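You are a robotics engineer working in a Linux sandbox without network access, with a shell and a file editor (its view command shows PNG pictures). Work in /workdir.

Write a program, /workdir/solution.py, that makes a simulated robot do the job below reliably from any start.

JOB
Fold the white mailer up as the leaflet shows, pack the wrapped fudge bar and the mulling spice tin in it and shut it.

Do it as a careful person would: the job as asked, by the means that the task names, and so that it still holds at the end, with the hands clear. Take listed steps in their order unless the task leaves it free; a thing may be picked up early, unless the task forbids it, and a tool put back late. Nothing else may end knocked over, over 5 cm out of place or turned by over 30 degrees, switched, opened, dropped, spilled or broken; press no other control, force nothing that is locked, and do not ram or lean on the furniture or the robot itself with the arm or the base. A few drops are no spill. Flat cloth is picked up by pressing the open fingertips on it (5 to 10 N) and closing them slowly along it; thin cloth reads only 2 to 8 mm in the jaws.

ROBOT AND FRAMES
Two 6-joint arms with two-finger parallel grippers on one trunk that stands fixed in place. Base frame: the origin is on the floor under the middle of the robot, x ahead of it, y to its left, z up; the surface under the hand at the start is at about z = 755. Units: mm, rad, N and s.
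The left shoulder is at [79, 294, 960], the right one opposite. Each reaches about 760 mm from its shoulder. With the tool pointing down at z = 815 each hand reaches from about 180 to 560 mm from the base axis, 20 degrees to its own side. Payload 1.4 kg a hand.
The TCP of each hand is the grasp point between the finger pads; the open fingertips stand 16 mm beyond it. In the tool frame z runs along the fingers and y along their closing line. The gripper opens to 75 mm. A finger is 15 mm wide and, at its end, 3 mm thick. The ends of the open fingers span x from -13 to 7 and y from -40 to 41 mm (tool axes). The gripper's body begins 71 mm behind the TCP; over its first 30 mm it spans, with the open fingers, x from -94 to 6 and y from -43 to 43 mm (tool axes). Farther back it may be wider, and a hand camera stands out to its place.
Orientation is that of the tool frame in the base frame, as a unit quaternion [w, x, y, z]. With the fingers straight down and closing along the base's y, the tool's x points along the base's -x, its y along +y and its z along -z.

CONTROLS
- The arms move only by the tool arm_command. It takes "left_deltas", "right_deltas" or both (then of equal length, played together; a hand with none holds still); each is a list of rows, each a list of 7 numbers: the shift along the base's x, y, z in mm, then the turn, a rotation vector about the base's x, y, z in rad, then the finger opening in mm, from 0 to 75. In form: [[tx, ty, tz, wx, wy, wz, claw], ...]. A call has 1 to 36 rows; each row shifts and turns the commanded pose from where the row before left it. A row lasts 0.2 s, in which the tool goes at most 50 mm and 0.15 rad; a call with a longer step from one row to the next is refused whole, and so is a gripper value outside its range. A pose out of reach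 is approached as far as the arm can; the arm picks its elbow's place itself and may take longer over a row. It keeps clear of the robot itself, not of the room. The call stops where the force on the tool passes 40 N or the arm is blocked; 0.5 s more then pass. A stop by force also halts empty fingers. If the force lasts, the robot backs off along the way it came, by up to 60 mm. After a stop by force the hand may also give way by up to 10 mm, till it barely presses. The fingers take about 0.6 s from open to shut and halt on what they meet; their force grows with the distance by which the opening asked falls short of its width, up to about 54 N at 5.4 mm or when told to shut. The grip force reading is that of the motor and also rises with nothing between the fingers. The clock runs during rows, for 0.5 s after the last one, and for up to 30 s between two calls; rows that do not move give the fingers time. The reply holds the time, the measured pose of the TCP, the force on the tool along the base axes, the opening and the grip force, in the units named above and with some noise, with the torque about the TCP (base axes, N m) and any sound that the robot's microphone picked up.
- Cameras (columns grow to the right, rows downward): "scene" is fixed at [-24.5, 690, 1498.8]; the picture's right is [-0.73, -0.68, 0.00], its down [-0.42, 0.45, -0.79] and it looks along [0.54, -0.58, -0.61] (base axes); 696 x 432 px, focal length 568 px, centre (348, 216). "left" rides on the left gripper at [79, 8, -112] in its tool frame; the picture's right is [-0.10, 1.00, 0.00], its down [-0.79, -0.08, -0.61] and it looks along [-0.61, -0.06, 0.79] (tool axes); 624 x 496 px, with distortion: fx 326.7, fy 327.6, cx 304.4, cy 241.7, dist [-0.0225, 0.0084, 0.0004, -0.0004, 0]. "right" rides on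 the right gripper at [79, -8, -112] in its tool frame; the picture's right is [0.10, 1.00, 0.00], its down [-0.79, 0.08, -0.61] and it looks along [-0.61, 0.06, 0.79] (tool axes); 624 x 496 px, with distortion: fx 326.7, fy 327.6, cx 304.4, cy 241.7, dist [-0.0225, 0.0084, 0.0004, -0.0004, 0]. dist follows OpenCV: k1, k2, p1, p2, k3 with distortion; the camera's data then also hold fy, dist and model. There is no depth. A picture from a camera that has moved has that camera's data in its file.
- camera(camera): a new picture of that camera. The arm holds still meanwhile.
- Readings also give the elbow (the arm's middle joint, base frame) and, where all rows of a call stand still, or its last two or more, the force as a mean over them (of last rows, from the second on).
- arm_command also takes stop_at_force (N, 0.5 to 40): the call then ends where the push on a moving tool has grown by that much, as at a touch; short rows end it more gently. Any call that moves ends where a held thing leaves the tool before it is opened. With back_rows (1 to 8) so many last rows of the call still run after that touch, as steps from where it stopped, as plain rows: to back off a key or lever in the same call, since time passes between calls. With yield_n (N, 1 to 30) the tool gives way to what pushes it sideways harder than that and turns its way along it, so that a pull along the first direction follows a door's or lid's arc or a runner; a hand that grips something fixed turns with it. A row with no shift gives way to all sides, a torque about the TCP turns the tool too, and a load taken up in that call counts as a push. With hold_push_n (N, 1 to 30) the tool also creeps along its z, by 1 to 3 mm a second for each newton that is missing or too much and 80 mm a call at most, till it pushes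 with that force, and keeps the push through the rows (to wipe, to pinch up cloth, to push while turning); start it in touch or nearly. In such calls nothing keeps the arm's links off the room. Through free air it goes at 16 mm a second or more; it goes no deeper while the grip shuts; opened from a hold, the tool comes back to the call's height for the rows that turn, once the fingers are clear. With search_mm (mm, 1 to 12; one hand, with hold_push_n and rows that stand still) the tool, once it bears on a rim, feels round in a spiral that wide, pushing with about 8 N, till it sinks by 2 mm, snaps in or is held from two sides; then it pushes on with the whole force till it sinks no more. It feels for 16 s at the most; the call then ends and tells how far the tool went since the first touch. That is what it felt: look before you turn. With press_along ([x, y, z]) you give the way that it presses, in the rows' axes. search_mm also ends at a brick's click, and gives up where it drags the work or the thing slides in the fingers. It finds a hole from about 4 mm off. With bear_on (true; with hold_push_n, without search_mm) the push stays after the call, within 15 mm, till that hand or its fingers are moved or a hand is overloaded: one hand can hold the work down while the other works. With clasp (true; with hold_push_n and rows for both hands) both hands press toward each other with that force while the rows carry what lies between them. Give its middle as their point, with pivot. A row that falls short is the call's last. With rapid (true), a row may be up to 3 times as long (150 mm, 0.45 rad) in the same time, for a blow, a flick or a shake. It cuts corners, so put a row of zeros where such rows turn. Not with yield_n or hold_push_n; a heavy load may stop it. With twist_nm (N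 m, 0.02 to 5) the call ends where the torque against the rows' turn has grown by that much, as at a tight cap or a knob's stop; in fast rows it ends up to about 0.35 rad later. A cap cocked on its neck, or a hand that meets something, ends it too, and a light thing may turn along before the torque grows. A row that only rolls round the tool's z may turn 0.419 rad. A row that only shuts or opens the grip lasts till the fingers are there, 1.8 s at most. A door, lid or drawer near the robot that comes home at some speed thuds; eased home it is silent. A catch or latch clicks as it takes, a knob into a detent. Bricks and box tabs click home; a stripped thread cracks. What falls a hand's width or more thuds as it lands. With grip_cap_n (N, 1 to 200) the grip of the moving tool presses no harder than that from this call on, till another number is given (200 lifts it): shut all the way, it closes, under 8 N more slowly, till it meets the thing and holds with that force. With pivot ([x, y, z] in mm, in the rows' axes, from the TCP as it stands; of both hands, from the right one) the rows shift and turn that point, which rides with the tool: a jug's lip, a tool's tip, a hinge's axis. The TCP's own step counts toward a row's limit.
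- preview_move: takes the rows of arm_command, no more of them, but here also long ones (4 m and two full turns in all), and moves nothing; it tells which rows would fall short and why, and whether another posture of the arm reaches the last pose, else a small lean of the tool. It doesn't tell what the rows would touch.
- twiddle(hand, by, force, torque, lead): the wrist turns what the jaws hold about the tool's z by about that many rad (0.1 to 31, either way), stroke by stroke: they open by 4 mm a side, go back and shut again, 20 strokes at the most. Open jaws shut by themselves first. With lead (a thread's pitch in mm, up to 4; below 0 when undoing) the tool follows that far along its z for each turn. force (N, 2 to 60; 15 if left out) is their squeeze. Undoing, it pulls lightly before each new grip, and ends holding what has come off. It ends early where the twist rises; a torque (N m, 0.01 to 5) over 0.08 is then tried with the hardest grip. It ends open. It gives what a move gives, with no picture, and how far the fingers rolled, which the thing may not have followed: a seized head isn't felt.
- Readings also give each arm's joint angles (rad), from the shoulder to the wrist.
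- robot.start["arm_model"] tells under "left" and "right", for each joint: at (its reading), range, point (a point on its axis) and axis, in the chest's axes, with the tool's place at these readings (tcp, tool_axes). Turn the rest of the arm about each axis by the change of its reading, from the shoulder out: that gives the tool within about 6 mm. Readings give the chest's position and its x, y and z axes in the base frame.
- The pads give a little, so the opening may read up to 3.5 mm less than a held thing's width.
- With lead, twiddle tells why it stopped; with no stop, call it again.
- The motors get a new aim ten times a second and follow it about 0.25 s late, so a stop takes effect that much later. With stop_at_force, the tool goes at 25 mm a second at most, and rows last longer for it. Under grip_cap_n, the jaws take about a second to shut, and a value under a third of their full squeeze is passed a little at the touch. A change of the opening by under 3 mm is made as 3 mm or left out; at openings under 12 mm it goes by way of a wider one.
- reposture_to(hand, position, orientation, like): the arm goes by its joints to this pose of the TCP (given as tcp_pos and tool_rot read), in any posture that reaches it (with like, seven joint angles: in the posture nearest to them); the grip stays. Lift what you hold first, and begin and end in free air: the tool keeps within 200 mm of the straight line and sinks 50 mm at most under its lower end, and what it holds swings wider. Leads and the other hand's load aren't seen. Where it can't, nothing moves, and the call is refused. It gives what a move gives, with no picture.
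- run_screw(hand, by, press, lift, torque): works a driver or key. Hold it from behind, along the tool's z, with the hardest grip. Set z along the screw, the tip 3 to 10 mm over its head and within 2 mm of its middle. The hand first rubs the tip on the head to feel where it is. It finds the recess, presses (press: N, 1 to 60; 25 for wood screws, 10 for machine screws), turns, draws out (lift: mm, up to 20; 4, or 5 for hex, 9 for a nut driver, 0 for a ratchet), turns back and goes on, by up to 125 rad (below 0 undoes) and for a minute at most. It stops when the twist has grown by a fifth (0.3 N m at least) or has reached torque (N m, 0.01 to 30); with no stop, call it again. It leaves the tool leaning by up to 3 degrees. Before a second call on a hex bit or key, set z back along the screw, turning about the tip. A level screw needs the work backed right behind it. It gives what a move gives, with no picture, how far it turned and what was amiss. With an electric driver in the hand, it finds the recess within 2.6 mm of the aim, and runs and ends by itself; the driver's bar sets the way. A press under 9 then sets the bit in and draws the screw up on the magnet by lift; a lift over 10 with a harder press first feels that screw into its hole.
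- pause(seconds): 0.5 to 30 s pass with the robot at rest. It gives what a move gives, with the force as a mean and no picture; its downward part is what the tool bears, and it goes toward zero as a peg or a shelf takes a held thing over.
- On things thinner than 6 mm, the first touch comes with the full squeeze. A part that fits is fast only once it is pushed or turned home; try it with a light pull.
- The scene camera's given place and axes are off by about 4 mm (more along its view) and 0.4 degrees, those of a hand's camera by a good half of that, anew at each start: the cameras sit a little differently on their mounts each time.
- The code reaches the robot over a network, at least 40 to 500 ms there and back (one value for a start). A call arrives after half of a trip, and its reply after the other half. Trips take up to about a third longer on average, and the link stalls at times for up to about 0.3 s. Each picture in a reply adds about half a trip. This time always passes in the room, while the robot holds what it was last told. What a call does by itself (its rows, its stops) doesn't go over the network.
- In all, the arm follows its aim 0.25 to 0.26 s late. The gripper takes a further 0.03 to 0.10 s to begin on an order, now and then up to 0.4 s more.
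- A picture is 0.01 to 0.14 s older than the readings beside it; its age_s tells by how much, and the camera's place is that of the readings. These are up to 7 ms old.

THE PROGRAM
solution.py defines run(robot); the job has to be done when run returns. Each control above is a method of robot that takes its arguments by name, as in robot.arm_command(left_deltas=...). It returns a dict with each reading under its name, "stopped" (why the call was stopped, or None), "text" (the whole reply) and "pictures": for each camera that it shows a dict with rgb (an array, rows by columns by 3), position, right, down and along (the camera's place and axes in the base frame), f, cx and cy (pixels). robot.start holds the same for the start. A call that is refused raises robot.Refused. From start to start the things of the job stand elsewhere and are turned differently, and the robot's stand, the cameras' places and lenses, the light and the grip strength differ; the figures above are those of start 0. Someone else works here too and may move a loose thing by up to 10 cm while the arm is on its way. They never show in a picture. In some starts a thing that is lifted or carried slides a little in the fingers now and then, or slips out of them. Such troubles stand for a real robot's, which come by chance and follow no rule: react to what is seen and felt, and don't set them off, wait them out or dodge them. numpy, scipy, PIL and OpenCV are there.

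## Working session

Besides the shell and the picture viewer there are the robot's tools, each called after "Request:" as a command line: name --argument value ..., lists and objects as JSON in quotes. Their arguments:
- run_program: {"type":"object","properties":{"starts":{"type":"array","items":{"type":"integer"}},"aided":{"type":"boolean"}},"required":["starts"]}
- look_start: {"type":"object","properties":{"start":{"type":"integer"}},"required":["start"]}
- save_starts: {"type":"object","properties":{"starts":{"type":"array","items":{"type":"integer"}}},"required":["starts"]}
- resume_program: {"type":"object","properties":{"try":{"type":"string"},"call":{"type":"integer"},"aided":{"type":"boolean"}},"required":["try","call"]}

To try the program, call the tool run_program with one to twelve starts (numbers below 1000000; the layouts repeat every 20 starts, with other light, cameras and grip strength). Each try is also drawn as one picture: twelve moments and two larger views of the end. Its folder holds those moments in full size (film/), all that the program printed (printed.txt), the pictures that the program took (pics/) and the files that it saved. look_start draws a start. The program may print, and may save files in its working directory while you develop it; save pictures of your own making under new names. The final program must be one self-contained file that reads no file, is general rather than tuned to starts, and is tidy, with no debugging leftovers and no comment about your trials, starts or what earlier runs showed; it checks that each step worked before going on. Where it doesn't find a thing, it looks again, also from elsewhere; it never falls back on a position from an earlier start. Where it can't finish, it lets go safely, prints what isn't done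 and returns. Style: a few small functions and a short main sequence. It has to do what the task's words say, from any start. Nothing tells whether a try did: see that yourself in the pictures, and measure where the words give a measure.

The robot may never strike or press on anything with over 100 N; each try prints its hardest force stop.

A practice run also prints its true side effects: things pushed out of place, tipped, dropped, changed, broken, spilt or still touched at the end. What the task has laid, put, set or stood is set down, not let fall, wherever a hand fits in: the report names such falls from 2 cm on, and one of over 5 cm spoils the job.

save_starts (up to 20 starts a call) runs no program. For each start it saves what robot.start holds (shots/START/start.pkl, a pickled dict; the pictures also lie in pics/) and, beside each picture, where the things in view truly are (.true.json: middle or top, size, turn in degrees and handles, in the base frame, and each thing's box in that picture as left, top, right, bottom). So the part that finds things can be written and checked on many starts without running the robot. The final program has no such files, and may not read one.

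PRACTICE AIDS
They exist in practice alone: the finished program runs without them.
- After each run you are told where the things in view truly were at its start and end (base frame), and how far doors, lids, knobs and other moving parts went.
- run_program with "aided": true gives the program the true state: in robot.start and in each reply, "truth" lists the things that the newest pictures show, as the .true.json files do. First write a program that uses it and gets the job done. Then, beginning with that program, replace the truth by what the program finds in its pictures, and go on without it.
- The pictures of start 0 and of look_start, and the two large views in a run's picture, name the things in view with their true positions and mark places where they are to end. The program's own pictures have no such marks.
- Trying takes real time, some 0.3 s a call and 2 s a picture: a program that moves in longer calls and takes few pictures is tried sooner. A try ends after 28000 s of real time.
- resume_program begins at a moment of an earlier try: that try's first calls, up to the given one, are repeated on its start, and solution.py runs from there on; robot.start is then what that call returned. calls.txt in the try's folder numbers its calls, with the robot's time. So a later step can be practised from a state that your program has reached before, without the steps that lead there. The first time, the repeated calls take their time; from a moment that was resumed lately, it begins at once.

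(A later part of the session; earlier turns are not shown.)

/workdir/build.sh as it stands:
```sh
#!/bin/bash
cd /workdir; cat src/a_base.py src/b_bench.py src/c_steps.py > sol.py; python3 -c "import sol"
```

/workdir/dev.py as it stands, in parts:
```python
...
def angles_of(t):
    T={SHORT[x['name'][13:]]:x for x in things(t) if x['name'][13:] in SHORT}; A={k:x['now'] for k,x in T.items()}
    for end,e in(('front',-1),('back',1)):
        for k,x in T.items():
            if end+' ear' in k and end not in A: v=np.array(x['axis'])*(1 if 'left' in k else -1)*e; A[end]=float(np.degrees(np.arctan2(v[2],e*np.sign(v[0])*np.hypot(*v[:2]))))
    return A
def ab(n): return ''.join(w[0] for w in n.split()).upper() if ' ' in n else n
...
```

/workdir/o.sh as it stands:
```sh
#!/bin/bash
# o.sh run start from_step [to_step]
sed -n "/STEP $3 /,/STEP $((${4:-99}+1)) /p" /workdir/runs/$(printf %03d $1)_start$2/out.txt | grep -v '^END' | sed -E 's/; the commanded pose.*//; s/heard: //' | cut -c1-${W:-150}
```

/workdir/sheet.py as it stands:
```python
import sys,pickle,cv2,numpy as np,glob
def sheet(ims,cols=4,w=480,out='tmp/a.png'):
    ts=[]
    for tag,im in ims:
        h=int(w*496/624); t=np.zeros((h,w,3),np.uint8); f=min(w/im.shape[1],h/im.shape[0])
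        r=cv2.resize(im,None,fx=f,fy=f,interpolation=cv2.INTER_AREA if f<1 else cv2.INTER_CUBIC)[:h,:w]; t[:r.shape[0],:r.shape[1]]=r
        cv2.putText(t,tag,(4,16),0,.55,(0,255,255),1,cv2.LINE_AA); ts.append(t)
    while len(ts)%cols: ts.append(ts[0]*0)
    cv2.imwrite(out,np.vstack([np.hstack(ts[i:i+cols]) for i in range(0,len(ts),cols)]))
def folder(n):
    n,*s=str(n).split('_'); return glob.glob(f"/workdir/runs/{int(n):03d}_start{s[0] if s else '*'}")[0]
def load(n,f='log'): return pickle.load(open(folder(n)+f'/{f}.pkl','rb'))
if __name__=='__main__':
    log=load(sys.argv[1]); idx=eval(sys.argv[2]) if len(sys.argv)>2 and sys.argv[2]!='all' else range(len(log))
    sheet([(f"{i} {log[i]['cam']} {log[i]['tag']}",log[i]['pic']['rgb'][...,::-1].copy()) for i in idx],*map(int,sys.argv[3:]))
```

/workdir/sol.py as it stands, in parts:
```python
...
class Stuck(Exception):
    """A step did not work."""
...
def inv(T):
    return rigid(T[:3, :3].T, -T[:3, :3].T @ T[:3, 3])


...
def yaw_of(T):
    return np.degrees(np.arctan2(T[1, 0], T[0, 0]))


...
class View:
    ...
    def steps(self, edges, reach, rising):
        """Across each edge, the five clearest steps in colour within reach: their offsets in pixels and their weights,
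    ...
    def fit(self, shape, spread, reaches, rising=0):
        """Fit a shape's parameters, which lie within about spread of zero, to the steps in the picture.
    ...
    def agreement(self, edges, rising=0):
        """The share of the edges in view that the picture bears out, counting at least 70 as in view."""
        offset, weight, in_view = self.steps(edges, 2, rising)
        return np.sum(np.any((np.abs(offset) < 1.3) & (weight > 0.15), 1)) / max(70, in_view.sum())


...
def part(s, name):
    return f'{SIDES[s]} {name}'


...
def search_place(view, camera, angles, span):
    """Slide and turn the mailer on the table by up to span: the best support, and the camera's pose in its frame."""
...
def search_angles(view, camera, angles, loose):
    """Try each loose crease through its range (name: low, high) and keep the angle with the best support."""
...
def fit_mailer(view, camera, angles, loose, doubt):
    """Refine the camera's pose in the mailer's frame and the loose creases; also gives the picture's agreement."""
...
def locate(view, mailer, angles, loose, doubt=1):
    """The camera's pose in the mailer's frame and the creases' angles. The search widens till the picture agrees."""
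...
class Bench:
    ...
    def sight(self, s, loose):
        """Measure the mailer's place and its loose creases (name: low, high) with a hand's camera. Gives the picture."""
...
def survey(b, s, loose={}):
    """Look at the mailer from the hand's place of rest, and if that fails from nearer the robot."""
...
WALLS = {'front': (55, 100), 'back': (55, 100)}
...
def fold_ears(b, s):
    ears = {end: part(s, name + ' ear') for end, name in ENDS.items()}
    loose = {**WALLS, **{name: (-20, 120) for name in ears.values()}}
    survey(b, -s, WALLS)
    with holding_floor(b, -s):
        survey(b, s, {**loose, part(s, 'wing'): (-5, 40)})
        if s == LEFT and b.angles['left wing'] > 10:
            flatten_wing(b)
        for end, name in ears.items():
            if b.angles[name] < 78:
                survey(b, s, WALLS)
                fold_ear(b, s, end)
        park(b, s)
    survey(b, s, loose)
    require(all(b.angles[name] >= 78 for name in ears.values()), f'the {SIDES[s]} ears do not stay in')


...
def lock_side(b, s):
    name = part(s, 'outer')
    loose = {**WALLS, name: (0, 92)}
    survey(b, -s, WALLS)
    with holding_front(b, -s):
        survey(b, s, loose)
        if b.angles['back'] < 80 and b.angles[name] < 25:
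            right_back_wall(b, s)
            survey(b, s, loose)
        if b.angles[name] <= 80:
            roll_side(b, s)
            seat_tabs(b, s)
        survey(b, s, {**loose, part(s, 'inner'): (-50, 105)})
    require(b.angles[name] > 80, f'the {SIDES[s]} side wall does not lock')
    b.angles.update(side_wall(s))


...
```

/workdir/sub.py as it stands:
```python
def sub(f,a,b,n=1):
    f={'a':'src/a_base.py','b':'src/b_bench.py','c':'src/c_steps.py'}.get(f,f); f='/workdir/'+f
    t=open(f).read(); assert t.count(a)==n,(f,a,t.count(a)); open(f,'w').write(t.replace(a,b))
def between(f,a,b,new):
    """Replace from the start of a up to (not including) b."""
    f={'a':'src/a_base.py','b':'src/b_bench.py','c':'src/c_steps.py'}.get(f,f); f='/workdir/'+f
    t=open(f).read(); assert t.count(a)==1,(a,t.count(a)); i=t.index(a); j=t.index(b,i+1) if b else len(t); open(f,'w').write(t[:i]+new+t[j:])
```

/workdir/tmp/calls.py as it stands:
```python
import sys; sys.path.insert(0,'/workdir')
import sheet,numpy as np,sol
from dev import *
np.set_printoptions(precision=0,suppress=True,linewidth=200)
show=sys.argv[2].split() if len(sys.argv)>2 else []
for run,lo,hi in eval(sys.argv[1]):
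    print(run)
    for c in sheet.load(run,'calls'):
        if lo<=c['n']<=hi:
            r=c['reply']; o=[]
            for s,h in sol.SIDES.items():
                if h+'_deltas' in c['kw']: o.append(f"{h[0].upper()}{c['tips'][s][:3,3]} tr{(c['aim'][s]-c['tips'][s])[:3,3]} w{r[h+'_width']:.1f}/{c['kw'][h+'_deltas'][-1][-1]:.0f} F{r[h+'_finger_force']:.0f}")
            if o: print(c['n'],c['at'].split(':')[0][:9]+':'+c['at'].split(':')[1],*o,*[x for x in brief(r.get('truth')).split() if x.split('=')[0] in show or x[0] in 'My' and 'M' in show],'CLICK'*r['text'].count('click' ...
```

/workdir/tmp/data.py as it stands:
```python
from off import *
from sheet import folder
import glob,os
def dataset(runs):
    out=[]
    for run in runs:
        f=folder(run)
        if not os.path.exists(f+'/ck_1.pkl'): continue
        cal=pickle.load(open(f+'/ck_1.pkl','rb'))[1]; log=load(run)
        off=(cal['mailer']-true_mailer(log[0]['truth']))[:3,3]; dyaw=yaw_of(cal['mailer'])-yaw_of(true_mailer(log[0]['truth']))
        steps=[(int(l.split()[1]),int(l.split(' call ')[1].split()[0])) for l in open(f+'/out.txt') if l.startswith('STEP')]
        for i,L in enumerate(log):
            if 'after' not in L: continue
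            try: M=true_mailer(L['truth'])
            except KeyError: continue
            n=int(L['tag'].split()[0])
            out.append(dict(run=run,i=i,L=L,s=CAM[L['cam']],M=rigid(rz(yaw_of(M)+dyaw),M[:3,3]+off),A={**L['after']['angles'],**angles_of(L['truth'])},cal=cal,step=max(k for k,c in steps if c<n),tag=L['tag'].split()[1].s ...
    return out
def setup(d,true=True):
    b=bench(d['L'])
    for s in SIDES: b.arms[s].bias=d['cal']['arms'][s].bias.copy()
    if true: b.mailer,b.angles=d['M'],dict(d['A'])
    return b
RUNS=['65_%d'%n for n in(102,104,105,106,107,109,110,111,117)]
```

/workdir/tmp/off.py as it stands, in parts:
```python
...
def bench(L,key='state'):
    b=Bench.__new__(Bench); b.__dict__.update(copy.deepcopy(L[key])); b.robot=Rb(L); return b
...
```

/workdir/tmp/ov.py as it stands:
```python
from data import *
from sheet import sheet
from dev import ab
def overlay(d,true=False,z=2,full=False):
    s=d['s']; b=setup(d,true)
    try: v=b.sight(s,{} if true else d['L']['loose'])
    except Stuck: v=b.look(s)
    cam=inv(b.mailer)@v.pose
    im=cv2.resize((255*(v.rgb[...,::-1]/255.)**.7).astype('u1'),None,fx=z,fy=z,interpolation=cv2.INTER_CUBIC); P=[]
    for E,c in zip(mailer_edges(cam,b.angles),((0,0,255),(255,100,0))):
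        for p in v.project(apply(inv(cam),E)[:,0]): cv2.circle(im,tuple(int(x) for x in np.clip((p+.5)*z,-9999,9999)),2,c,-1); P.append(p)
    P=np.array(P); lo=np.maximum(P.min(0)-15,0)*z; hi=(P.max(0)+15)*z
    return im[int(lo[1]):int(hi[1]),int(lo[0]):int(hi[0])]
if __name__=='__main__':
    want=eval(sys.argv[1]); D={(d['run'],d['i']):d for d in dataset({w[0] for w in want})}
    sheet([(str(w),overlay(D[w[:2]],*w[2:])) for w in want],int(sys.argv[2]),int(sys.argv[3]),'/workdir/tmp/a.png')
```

View /workdir/tmp/a.png

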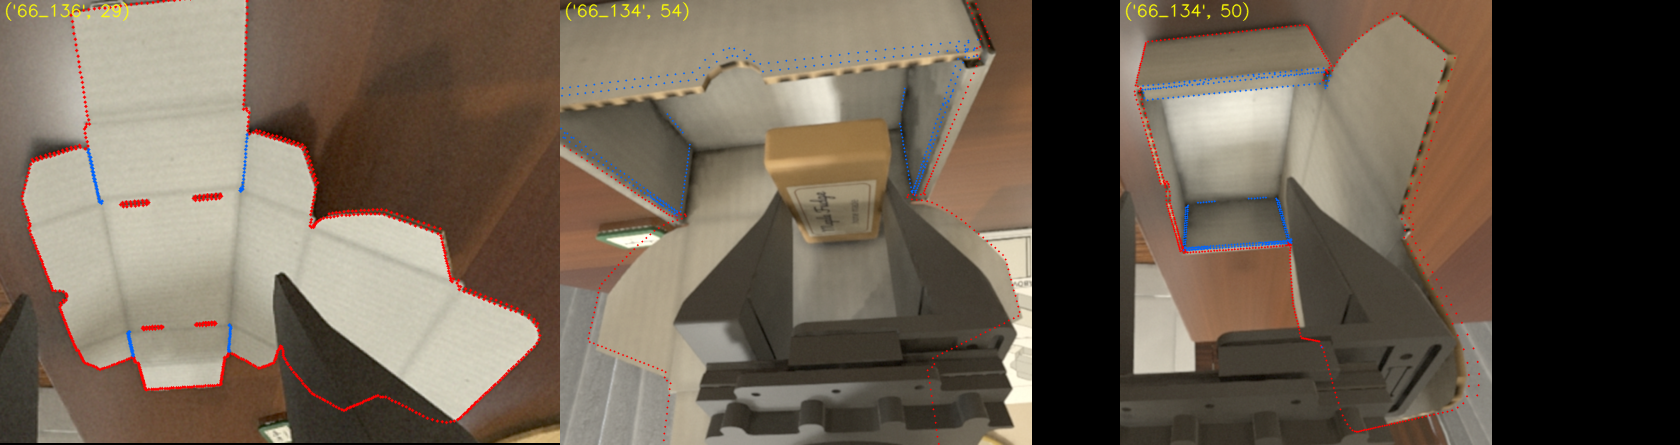

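```bash
cd /workdir; cp -r src src_066b; python3 - <<'E'
from sub import *
between('a',"def locate(","\n\n# ---------------------------------------------------------------- the things",'''def locate(view, mailer, angles, loose, doubt=1):
    """The camera's pose in the mailer's frame and the creases' angles. The search widens till the picture agrees."""
    guess, fits = inv(mailer) @ view.pose, []
    for span, enough in ((0, 0.82), (32, 0.65), (128, 0.52)):
        camera = search_place(view, guess, angles, span)[1] if span else guess
        for _ in range(2 if loose else 1):
            fits.append(fit_mailer(view, camera, search_angles(view, camera, angles, loose), loose, doubt))
            camera = fits[-1][0]
        *best, agreement = max(fits, key=lambda fit: fit[2])
        if agreement > enough:
            return best
    raise Stuck('the mailer is not in sight')
''')
E
./build.sh; cat > tmp/e12.py <<'E'
from data import *
import sol,sys,time
from dev import ab
from multiprocessing import Pool
R66=['66_%d'%n for n in(105,113,120,121,123,128,132,134,135,136,138,139)]
FIT=[]; fit=sol.fit_mailer
def fit2(*a,**k): r=fit(*a,**k); FIT.append(r[2]); return r
sol.fit_mailer=fit2
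def one(d):
    out=[]
    for extra in EXTRA:
        b=bench(d['L']); del FIT[:]; loose={**d['L']['loose'],**extra}
        try: b.sight(d['s'],loose)
        except Stuck: pass
        e=inv(d['M'])@b.mailer
        out.append((max(FIT),e[0,3],e[1,3],yaw_of(e),b.arms[d['s']].bias[2],' '.join(f"{ab(k)}{b.angles[k]:.0f}/{d['A'][k]:.0f}" for k in loose if abs(b.angles[k]-d['A'][k])>4)))
    return out
if __name__=='__main__':
    D=[d for d in dataset(R66) if eval(sys.argv[1])]; EXTRA=eval(sys.argv[2]); t=time.time()
    with Pool(2) as p: O=p.map(one,D)
    if len(sys.argv)>3:
      for d,o in zip(D,O):
        if eval(sys.argv[3]): print(d['run'],d['i'],d['tag'],*['| %.2f %.0f,%.0f,%.0f h%.0f %s'%x for x in o])
    for k in range(len(EXTRA)):
        a=np.array([o[k][:4] for o in O]); print(k,len(a),'agree min %.2f med %.2f'%(a[:,0].min(),np.median(a[:,0])),'rms',np.sqrt((a[:,1:]**2).mean(0)).round(1).tolist(),'t%.0f'%(time.time()-t))
E
cd tmp; export OMP_NUM_THREADS=1; python3 e12.py "d['run']=='66_136' and d['i']==29" "[{}]" 1;  python3 e12.py "d['tag'] in('carry_in',)" "[{},{'front':(87,90),'lid':(-3,4)},{'front':(87,90),'back':(88,91),'lid':(-3,4)}]" 1
```

```text
66_136 29 fold_front | 0.81 1,1,0 h1 front98/20
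0 1 agree min 0.81 med 0.81 rms [0.9, 1.0, 0.2] t2
66_105 55 carry_in | 0.56 2,-0,1 h-5  | 0.59 2,-0,0 h-5  | 0.59 2,-0,0 h-5 
66_105 62 carry_in | 0.53 1,-2,-1 h1  | 0.57 2,-2,-1 h2  | 0.58 2,-2,-1 h2 
66_120 64 carry_in | 0.57 2,0,0 h-4  | 0.61 3,1,-0 h-4  | 0.63 3,1,-0 h-4 
66_120 71 carry_in | 0.58 2,-3,-0 h2  | 0.61 1,-2,-1 h1  | 0.61 1,-2,-1 h1 
66_121 54 carry_in | 0.61 3,2,0 h-5  | 0.64 3,2,0 h-4  | 0.64 3,2,0 h-4 
66_121 66 carry_in | 0.55 1,-2,-0 h0  | 0.60 1,-2,-0 h0  | 0.61 -1,-2,-0 h0 
66_123 54 carry_in | 0.53 1,3,0 h-0  | 0.57 1,3,0 h-0  | 0.56 -2,4,0 h-2 
66_123 61 carry_in | 0.57 0,-2,-1 h-3  | 0.56 0,-2,-0 h-3  | 0.58 0,0,-0 h-2 
66_128 62 carry_in | 0.58 1,1,1 h-3  | 0.60 2,1,1 h-3  | 0.59 1,1,1 h-3 
66_128 69 carry_in | 0.57 -2,-4,-0 h-4  | 0.59 -0,-4,-0 h-3  | 0.58 -0,-4,-0 h-3 
66_132 56 carry_in | 0.54 1,0,1 h0  | 0.58 1,0,1 h0  | 0.58 1,0,0 h0 
66_132 63 carry_in | 0.57 -0,-3,-1 h2  | 0.63 -4,-4,-1 h-1  | 0.64 -3,-4,-1 h-1 lid-5/-1
66_134 54 carry_in | 0.52 -0,-0,0 h-2  | 0.62 3,1,0 h-4  | 0.58 2,1,0 h-5 
66_134 60 carry_in | 0.47 -0,-1,0 h-2  | 0.61 3,1,1 h-5  | 0.60 4,2,1 h-6 
66_134 66 carry_in | 0.58 3,1,1 h-4  | 0.61 3,1,1 h-4  | 0.60 1,2,0 h-6 lid-6/-0
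66_139 67 carry_in | 0.62 0,0,0 h-2  | 0.62 0,0,0 h-2  | 0.62 0,0,0 h-2 
66_139 74 carry_in | 0.62 -3,-3,-0 h-1  | 0.66 -2,-2,-0 h1  | 0.64 -5,-3,-0 h-1 
0 17 agree min 0.47 med 0.57 rms [1.7, 1.9, 0.4] t79
1 17 agree min 0.56 med 0.61 rms [2.1, 2.0, 0.5] t79
2 17 agree min 0.56 med 0.60 rms [2.2, 2.2, 0.5] t79
```

```bash
cd /workdir; python3 - <<'E'
from sub import *
sub('a','''        for _ in range(2 if loose else 1):
            fits.append(fit_mailer(view, camera, search_angles(view, camera, angles, loose), loose, doubt))
            camera = fits[-1][0]
''','''        fits.append(fit_mailer(view, camera, angles, loose, doubt))
        if loose:
            camera = fits[-1][0]
            fits.append(fit_mailer(view, camera, search_angles(view, camera, angles, loose), loose, doubt))
''')
sub('a','''        offset, weight, in_view = self.steps(edges, 2, rising)
        return np.sum(np.any((np.abs(offset) < 1.3) & (weight > 0.15), 1)) / max(70, in_view.sum())
''','''        offset, weight, in_view = self.steps(edges, 4, rising)
        near = np.abs(offset) < np.clip(200 / edges[:, :1, 2], 1.3, 3.5)
        return np.sum(np.any(near & (weight > 0.15), 1)) / max(70, in_view.sum())
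''')
E
./build.sh; cd tmp; export OMP_NUM_THREADS=1; python3 e12.py "d['tag'] in('carry_in',)" "[{},{'front':(87,90),'lid':(-3,4)}]"; python3 e12.py "d['L']['loose'] and (d['i']%3==2 and d['run']!='66_136' or d['run']=='66_136' and d['i']==29)" "[{}]" "o[0][5] or o[0][0]<0.66"
```

```text
0 17 agree min 0.52 med 0.59 rms [2.2, 2.2, 0.4] t44
1 17 agree min 0.58 med 0.63 rms [1.8, 1.8, 0.5] t44
66_120 50 lock_side | 0.83 -2,2,0 h1 LI53/98
66_120 53 lock_side | 0.85 -0,-3,-0 h4 RO90/51
66_120 86 shut_lid | 0.46 42,-148,-1 h-0 lid90/-8
66_120 89 shut_lid | 0.40 40,-147,-2 h-0 lid90/-0 flap89/83
66_128 53 lock_side | 0.82 1,3,0 h1 LI52/96
66_132 47 lock_side | 0.79 -0,2,0 h2 LI53/96
66_132 83 shut_lid | 0.50 51,-152,-0 h4 lid90/-9 flap89/94
66_132 86 shut_lid | 0.18 51,-152,-1 h4 lid90/-1 flap89/83
66_139 92 shut_lid | 0.26 58,-124,0 h-0 lid90/10 flap89/103
66_139 95 shut_lid | 0.19 58,-124,0 h-0 lid90/10 flap89/103
0 136 agree min 0.18 med 0.84 rms [10.8, 29.8, 0.3] t100
```

```bash
cd /workdir; W=170 ./o.sh 66 120 9 9; W=170 ./o.sh 66 105 9 9; python3 tmp/ov.py "[('66_120',53)]" 1 560
```

```text
STEP 9 lock the right side wall call 307 t667 real1354
 #51 309 lock_side:1123 L 0.80 0.80 M386,4,1 d2,-1 err-0,3,1 h-0 front=87/88 back=87/88
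 #52 315 lock_side:1125 R 0.74 0.74 M381,-5,-0 d-4,-5 err-4,-2,-0 h6 front=85/88 back=86/88 RO=1
  TEXT 327 seat_tabs:1113 click, click
 #53 330 lock_side:1132 R 0.58 0.58 0.58 M380,-3,-1 d-1,2 err-3,-1,0 h5 front=86/89 back=88/89 RO=51 RI=65/97
Trouble: the right side wall does not lock
 #54 336 lock_side:1123 L 0.62 0.62 0.62 M382,0,-0 d2,4 err-1,3,1 h-0 front=88/89 back=88/89 RO!51/90 RI!65/97
 #55 344 lock_side:1125 R 0.55 0.60 0.60 M384,-5,1 d-1,-5 err-5,-0,1 h5 front=86/89 back=88/89 RO=53 RI!65/97
  STOP 360 seat_tabs:1109 stopped in row 2 (right hand): the force on the tool passed its limit at 40 N (the reading
Trouble: stopped in row 2 (right hand): the force on the tool passed its limit at 40 N (the readings are from after the stop)
 #56 368 lock_side:1123 L 0.70 0.69 M386,-5,-0 d2,1 err-1,2,1 h-0 front=88/89 back=89/89 RO!51/90 RT!45/86
 #57 376 lock_side:1125 R 0.62 0.65 M373,-4,0 d-12,-4 err-6,-2,0 h4 front=90/90 back=88/90 RO=52 RT!45/86 RI!66/93
 #58 397 lock_side:1132 R 0.94 M374,-7,-1 d1,-3 err-3,-1,0 h4 front=89/89 back=88/90 RO=88 RT!45/86 RI=97/93
STEP 10 pack the fudge bar call 399 t867 real1803
STEP 9 lock the right side wall call 266 t598 real1158
 #44 268 lock_side:1123 L 0.83 M387,2,1 d0,-0 err1,4,1 h-1 front=87/88 back=87/88
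 #45 276 lock_side:1125 R 0.70 0.69 M387,-4,0 d2,-4 err-3,0,1 h5 front=85/88 back=86/88 RO=1
 #46 289 lock_side:1132 R 0.59 0.60 0.60 M391,-3,-1 d4,1 err-2,8,0 h5 front=87/88 back=86/88 RO=79 RI=37
Trouble: the right side wall does not lock
 #47 295 lock_side:1123 L 0.77 0.76 M393,-6,-1 d2,-3 err1,5,0 h-1 front=87/88 back=87/88 RT!45/-0 RI!37/0
 #48 303 lock_side:1125 R 0.54 0.55 0.55 M383,-3,-0 d-2,-3 err-6,3,1 h4 front=85/88 back=86/88 RO=11
  TEXT 315 seat_tabs:1113 click, click
 #49 318 lock_side:1132 R 0.71 0.70 M383,-6,-0 d-0,-3 err-3,-1,1 h2 front=89/89 back=89/89 RO=90 RI=55/95
STEP 10 pack the fudge bar call 320 t723 real1436
```

View /workdir/tmp/a.png

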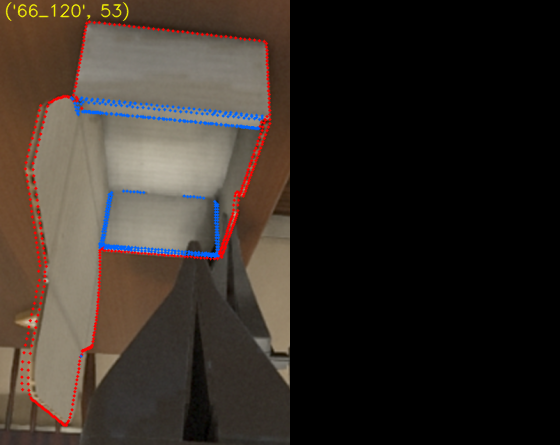

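```bash
cd /workdir; python3 - <<'E'
from sub import *
between('a',"def locate(","\n\n# ---------------------------------------------------------------- the things",'''def locate(view, mailer, angles, loose, doubt=1):
    """The camera's pose in the mailer's frame and the creases' angles. The search widens till the picture agrees."""
    guess, fits = inv(mailer) @ view.pose, []
    extremes = [{**angles, **dict(zip(loose, ends))} for ends in zip(*loose.values())]
    for span, enough in ((0, 0.82), (32, 0.65), (128, 0.5)):
        camera = search_place(view, guess, angles, span)[1] if span else guess
        fits.append(fit_mailer(view, camera, angles, loose, doubt))
        camera = fits[-1][0]
        for start in [angles] * bool(loose) + extremes * bool(span):
            fits.append(fit_mailer(view, camera, search_angles(view, camera, start, loose), loose, doubt))
        *best, agreement = max(fits, key=lambda fit: fit[2])
        if agreement > enough:
            return best
    raise Stuck('the mailer is not in sight')
''')
sub('c',"""    loose = {**WALLS, name: (0, 92)}
    survey(b, -s, WALLS)
""","""    loose = {**WALLS, name: (0, 90), part(s, 'top'): (0, 85), part(s, 'inner'): (0, 100)}
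    survey(b, -s, WALLS)
""")
sub('c',"        survey(b, s, {**loose, part(s, 'inner'): (-50, 105)})\n","        survey(b, s, loose)\n")
E
./build.sh; python3 tmp/calls.py "[('66_105',269,288),('66_105',304,312)]" "M RO RT RI front"; cd tmp;  export OMP_NUM_THREADS=1; cat > e13.py <<'E'
import e12
from e12 import *
D=[d for d in dataset(R66) if d['tag']=='lock_side' and any('outer' in k for k in d['L']['loose'])]
def one(d):
    b=bench(d['L']); s=d['s']; del FIT[:]; loose={**WALLS,part(s,'outer'):(0,90),part(s,'top'):(0,85),part(s,'inner'):(0,100)}
    try: b.sight(s,loose)
    except Stuck: pass
    T=angles_of(d['L']['truth'])
    return f"{d['run'][3:]}#{d['i']} {max(FIT):.2f}/{len(FIT)} "+' '.join(f"{b.angles[k]:.0f}"+(f'/{T[k]:.0f}' if k in T and abs(T[k]-b.angles[k])>4 else '') for k in loose)
with Pool(2) as p: O=p.map(one,D)
for i in range(0,len(O),4): print(' | '.join(O[i:i+4]))
E
time python3 e13.py
```

```text
66_105
269 holding_f:829 L[-57.  40.  46.] tr[ 0.  1. -1.] w31.9/32 F0 M386,-2,0 y0 front=88  
270 holding_f:830 L[-55.  38.  48.] tr[-1.  3. -3.] w2.5/0 F50 M391,-2,1 y0 front=88  
271 holding_f:833 L[-53.  40.  48.] tr[-2.  1. -2.] w2.5/0 F51 M389,-5,1 y-1 front=88  
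272 holding_f:834 L[-54.  40.  48.] tr[-2.  1. -2.] w2.5/0 F50 M389,-5,1 y-1 front=88  
273 holding_f:834 L[-53.  40.  48.] tr[-2.  1. -2.] w2.5/0 F50 M390,-4,1 y-1 front=88  
274 holding_f:835 L[-54.  42.  46.] tr[-2. -1. -0.] w2.5/0 F50 M390,-4,1 y-1 front=88  
275 lock_side:1125 R[ -13. -213.  204.] tr[ 3. -2.  1.] w75.0/75 F0 M390,-4,1 y-1 front=88  
277 roll_side:1089 R[  -3. -241.   11.] tr[ 3. -4. -1.] w0.0/0 F34 M390,-4,1 y-1 front=88  
278 roll_side:1090 R[  -3. -244.    8.] tr[ 3. -1.  2.] w0.0/0 F34 M390,-4,1 y-1 front=88  
279 roll_side:1090 R[  -2. -244.    8.] tr[ 2. -1.  2.] w0.0/0 F35 M390,-4,1 y-1 front=88  
280 roll_side:1091 L[-58.  53.  52.] tr[ 0.  0. -1.] w2.5/0 F50 M387,5,1 y-1 front=88  
281 roll_side:1092 R[  -3. -203.   20.] tr[3. 1. 4.] w0.0/0 F35 M388,6,1 y0 front=88  
282 roll_side:1093 L[-55.  39.  49.] tr[-3.  7. -4.] w2.3/0 F50 M393,-11,1 y-1 front=88 RO=1  
283 roll_side:1095 R[ -8. -78.  71.] tr[ 8. -2.  6.] w71.8/72 F0 M393,-11,1 y-1 front=88 RO=1  
284 roll_side:1095 R[ -7. -87.  26.] tr[7. 5. 4.] w42.6/43 F0 M393,-11,1 y-1 front=88 RO=1  
285 seat_tabs:1107 R[ -3. -83.  33.] tr[ 3. -1.  3.] w21.6/22 F0 M393,-11,1 y-1 front=88 RO=1  
286 seat_tabs:1109 R[ -4. -87.  38.] tr[4. 1. 5.] w2.1/0 F50 M393,-11,1 y-1 front=88 RO=1  
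287 seat_tabs:1117 R[ -30. -126.  152.] tr[-0. -4. -2.] w30.0/30 F0 M393,-11,1 y-1 front=88  
288 lock_side:1132 R[ -13. -213.  205.] tr[ 3. -2.  0.] w74.8/75 F0 M393,-11,1 y-1 front=88  
66_105
304 roll_side:1089 R[  -4. -242.   11.] tr[ 4. -3. -1.] w0.0/0 F38 M389,-5,1 y-1 front=88  
305 roll_side:1090 R[  -2. -245.    8.] tr[ 2. -0.  2.] w0.0/0 F38 M389,-5,1 y-1 front=88  
306 roll_side:1090 R[  -1. -243.   10.] tr[ 1. -2. -0.] w0.0/0 F39 M389,-5,1 y-1 front=88  
307 roll_side:1091 L[-54.  51.  53.] tr[-0.  1. -1.] w2.5/0 F50 M388,-4,14 y-1 front=88  
308 roll_side:1092 R[  -4. -201.   20.] tr[ 4. -1.  4.] w0.0/0 F38 M388,-4,14 y-1 front=88  
309 roll_side:1093 L[-56.  45.  44.] tr[ 2. -1.  2.] w2.5/0 F50 M388,-4,1 y-1 front=88 RI=5 RO=10 RT=5  
310 roll_side:1095 R[  0. -71.  80.] tr[-0. -9. -2.] w72.2/72 F0 M388,-3,1 y-1 front=88 RI=12 RO=90 RT=60  
311 roll_side:1095 R[  2. -75.  33.] tr[-2. -7. -3.] w42.6/43 F1 M388,-4,1 y-1 front=88 RI=56 RO=87 RT=84  
312 seat_tabs:1107 R[  1. -80.  34.] tr[-1. -4.  2.] w20.8/22 F5 M387,-4,1 y-1 front=88 RI=63 RO=89 RT=98  
105#41 0.80/6 88 66 -0 4 -2 | 105#42 0.79/6 87 86 2 -1 -1 | 105#43 0.83/2 87 87 91 82 98 | 105#45 0.69/6 85 86 2 -2 -1
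105#46 0.68/6 84 87 1 3 -2 | 105#48 0.66/6 85 86 1 3 -2 | 105#49 0.71/6 89 89 90 83 98 | 120#48 0.86/2 87 70 1 -1 -1
120#49 0.85/2 86 86 2 -1 -1 | 120#50 0.82/6 86 88 91 36/82 100 | 120#52 0.76/6 87 87 1 -1 -1 | 120#53 0.85/2 88 88 90 82 98
120#55 0.76/6 101/89 90 90 36/82 100 | 120#57 0.86/2 89 88 88 71/86 66/93 | 120#58 0.75/6 89 88 51 44/86 64/93 | 121#43 0.86/2 87 70 1 -2 -2
121#44 0.84/2 87 86 1 -1 -1 | 121#45 0.76/6 86 89 91 82 98 | 121#47 0.78/6 85 87 2 -2 -1 | 121#48 0.78/6 88 89 90 81 98
123#43 0.82/6 86 70 1 -2 -1 | 123#44 0.79/6 86 86 -0 4 -2 | 123#45 0.79/6 86 89 91 38/85 99/95 | 123#47 0.75/6 85 87 1 2 -0
123#48 0.76/6 88 89 90 82 98 | 128#51 0.79/6 87 65 1 -1 -1 | 128#52 0.80/6 86 86 1 3 -3 | 128#53 0.79/6 87 87 89 35/83 101/96
128#55 0.76/6 85 86 0 -1 -1 | 128#56 0.86/2 89 88 90 37 99 | 132#45 0.73/6 88 67 2 -1 -1 | 132#46 0.72/6 87 86 3 -2 -1
132#47 0.77/6 86 87 90 81 98 | 132#49 0.77/6 85 86 1 2 -0 | 132#50 0.83/2 88 88 90 82 98 | 134#43 0.75/6 85 70 0 3 -2
134#44 0.79/6 88 85 1 3 -3 | 134#45 0.75/6 86 88 91 36/82 99 | 134#47 0.82/2 85 86 3 -2 -1 | 134#48 0.82/2 88 88 90 82 98
139#56 0.85/2 85 70 -0 -0 -3 | 139#57 0.83/2 85 86 -1 -1 -1 | 139#58 0.82/6 87 87 90 36/82 99 | 139#60 0.79/6 85 86 0 0 -2
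139#61 0.81/6 89 88 90 82 98
real	1m44.051s
user	3m10.216s
sys	0m1.197s
```

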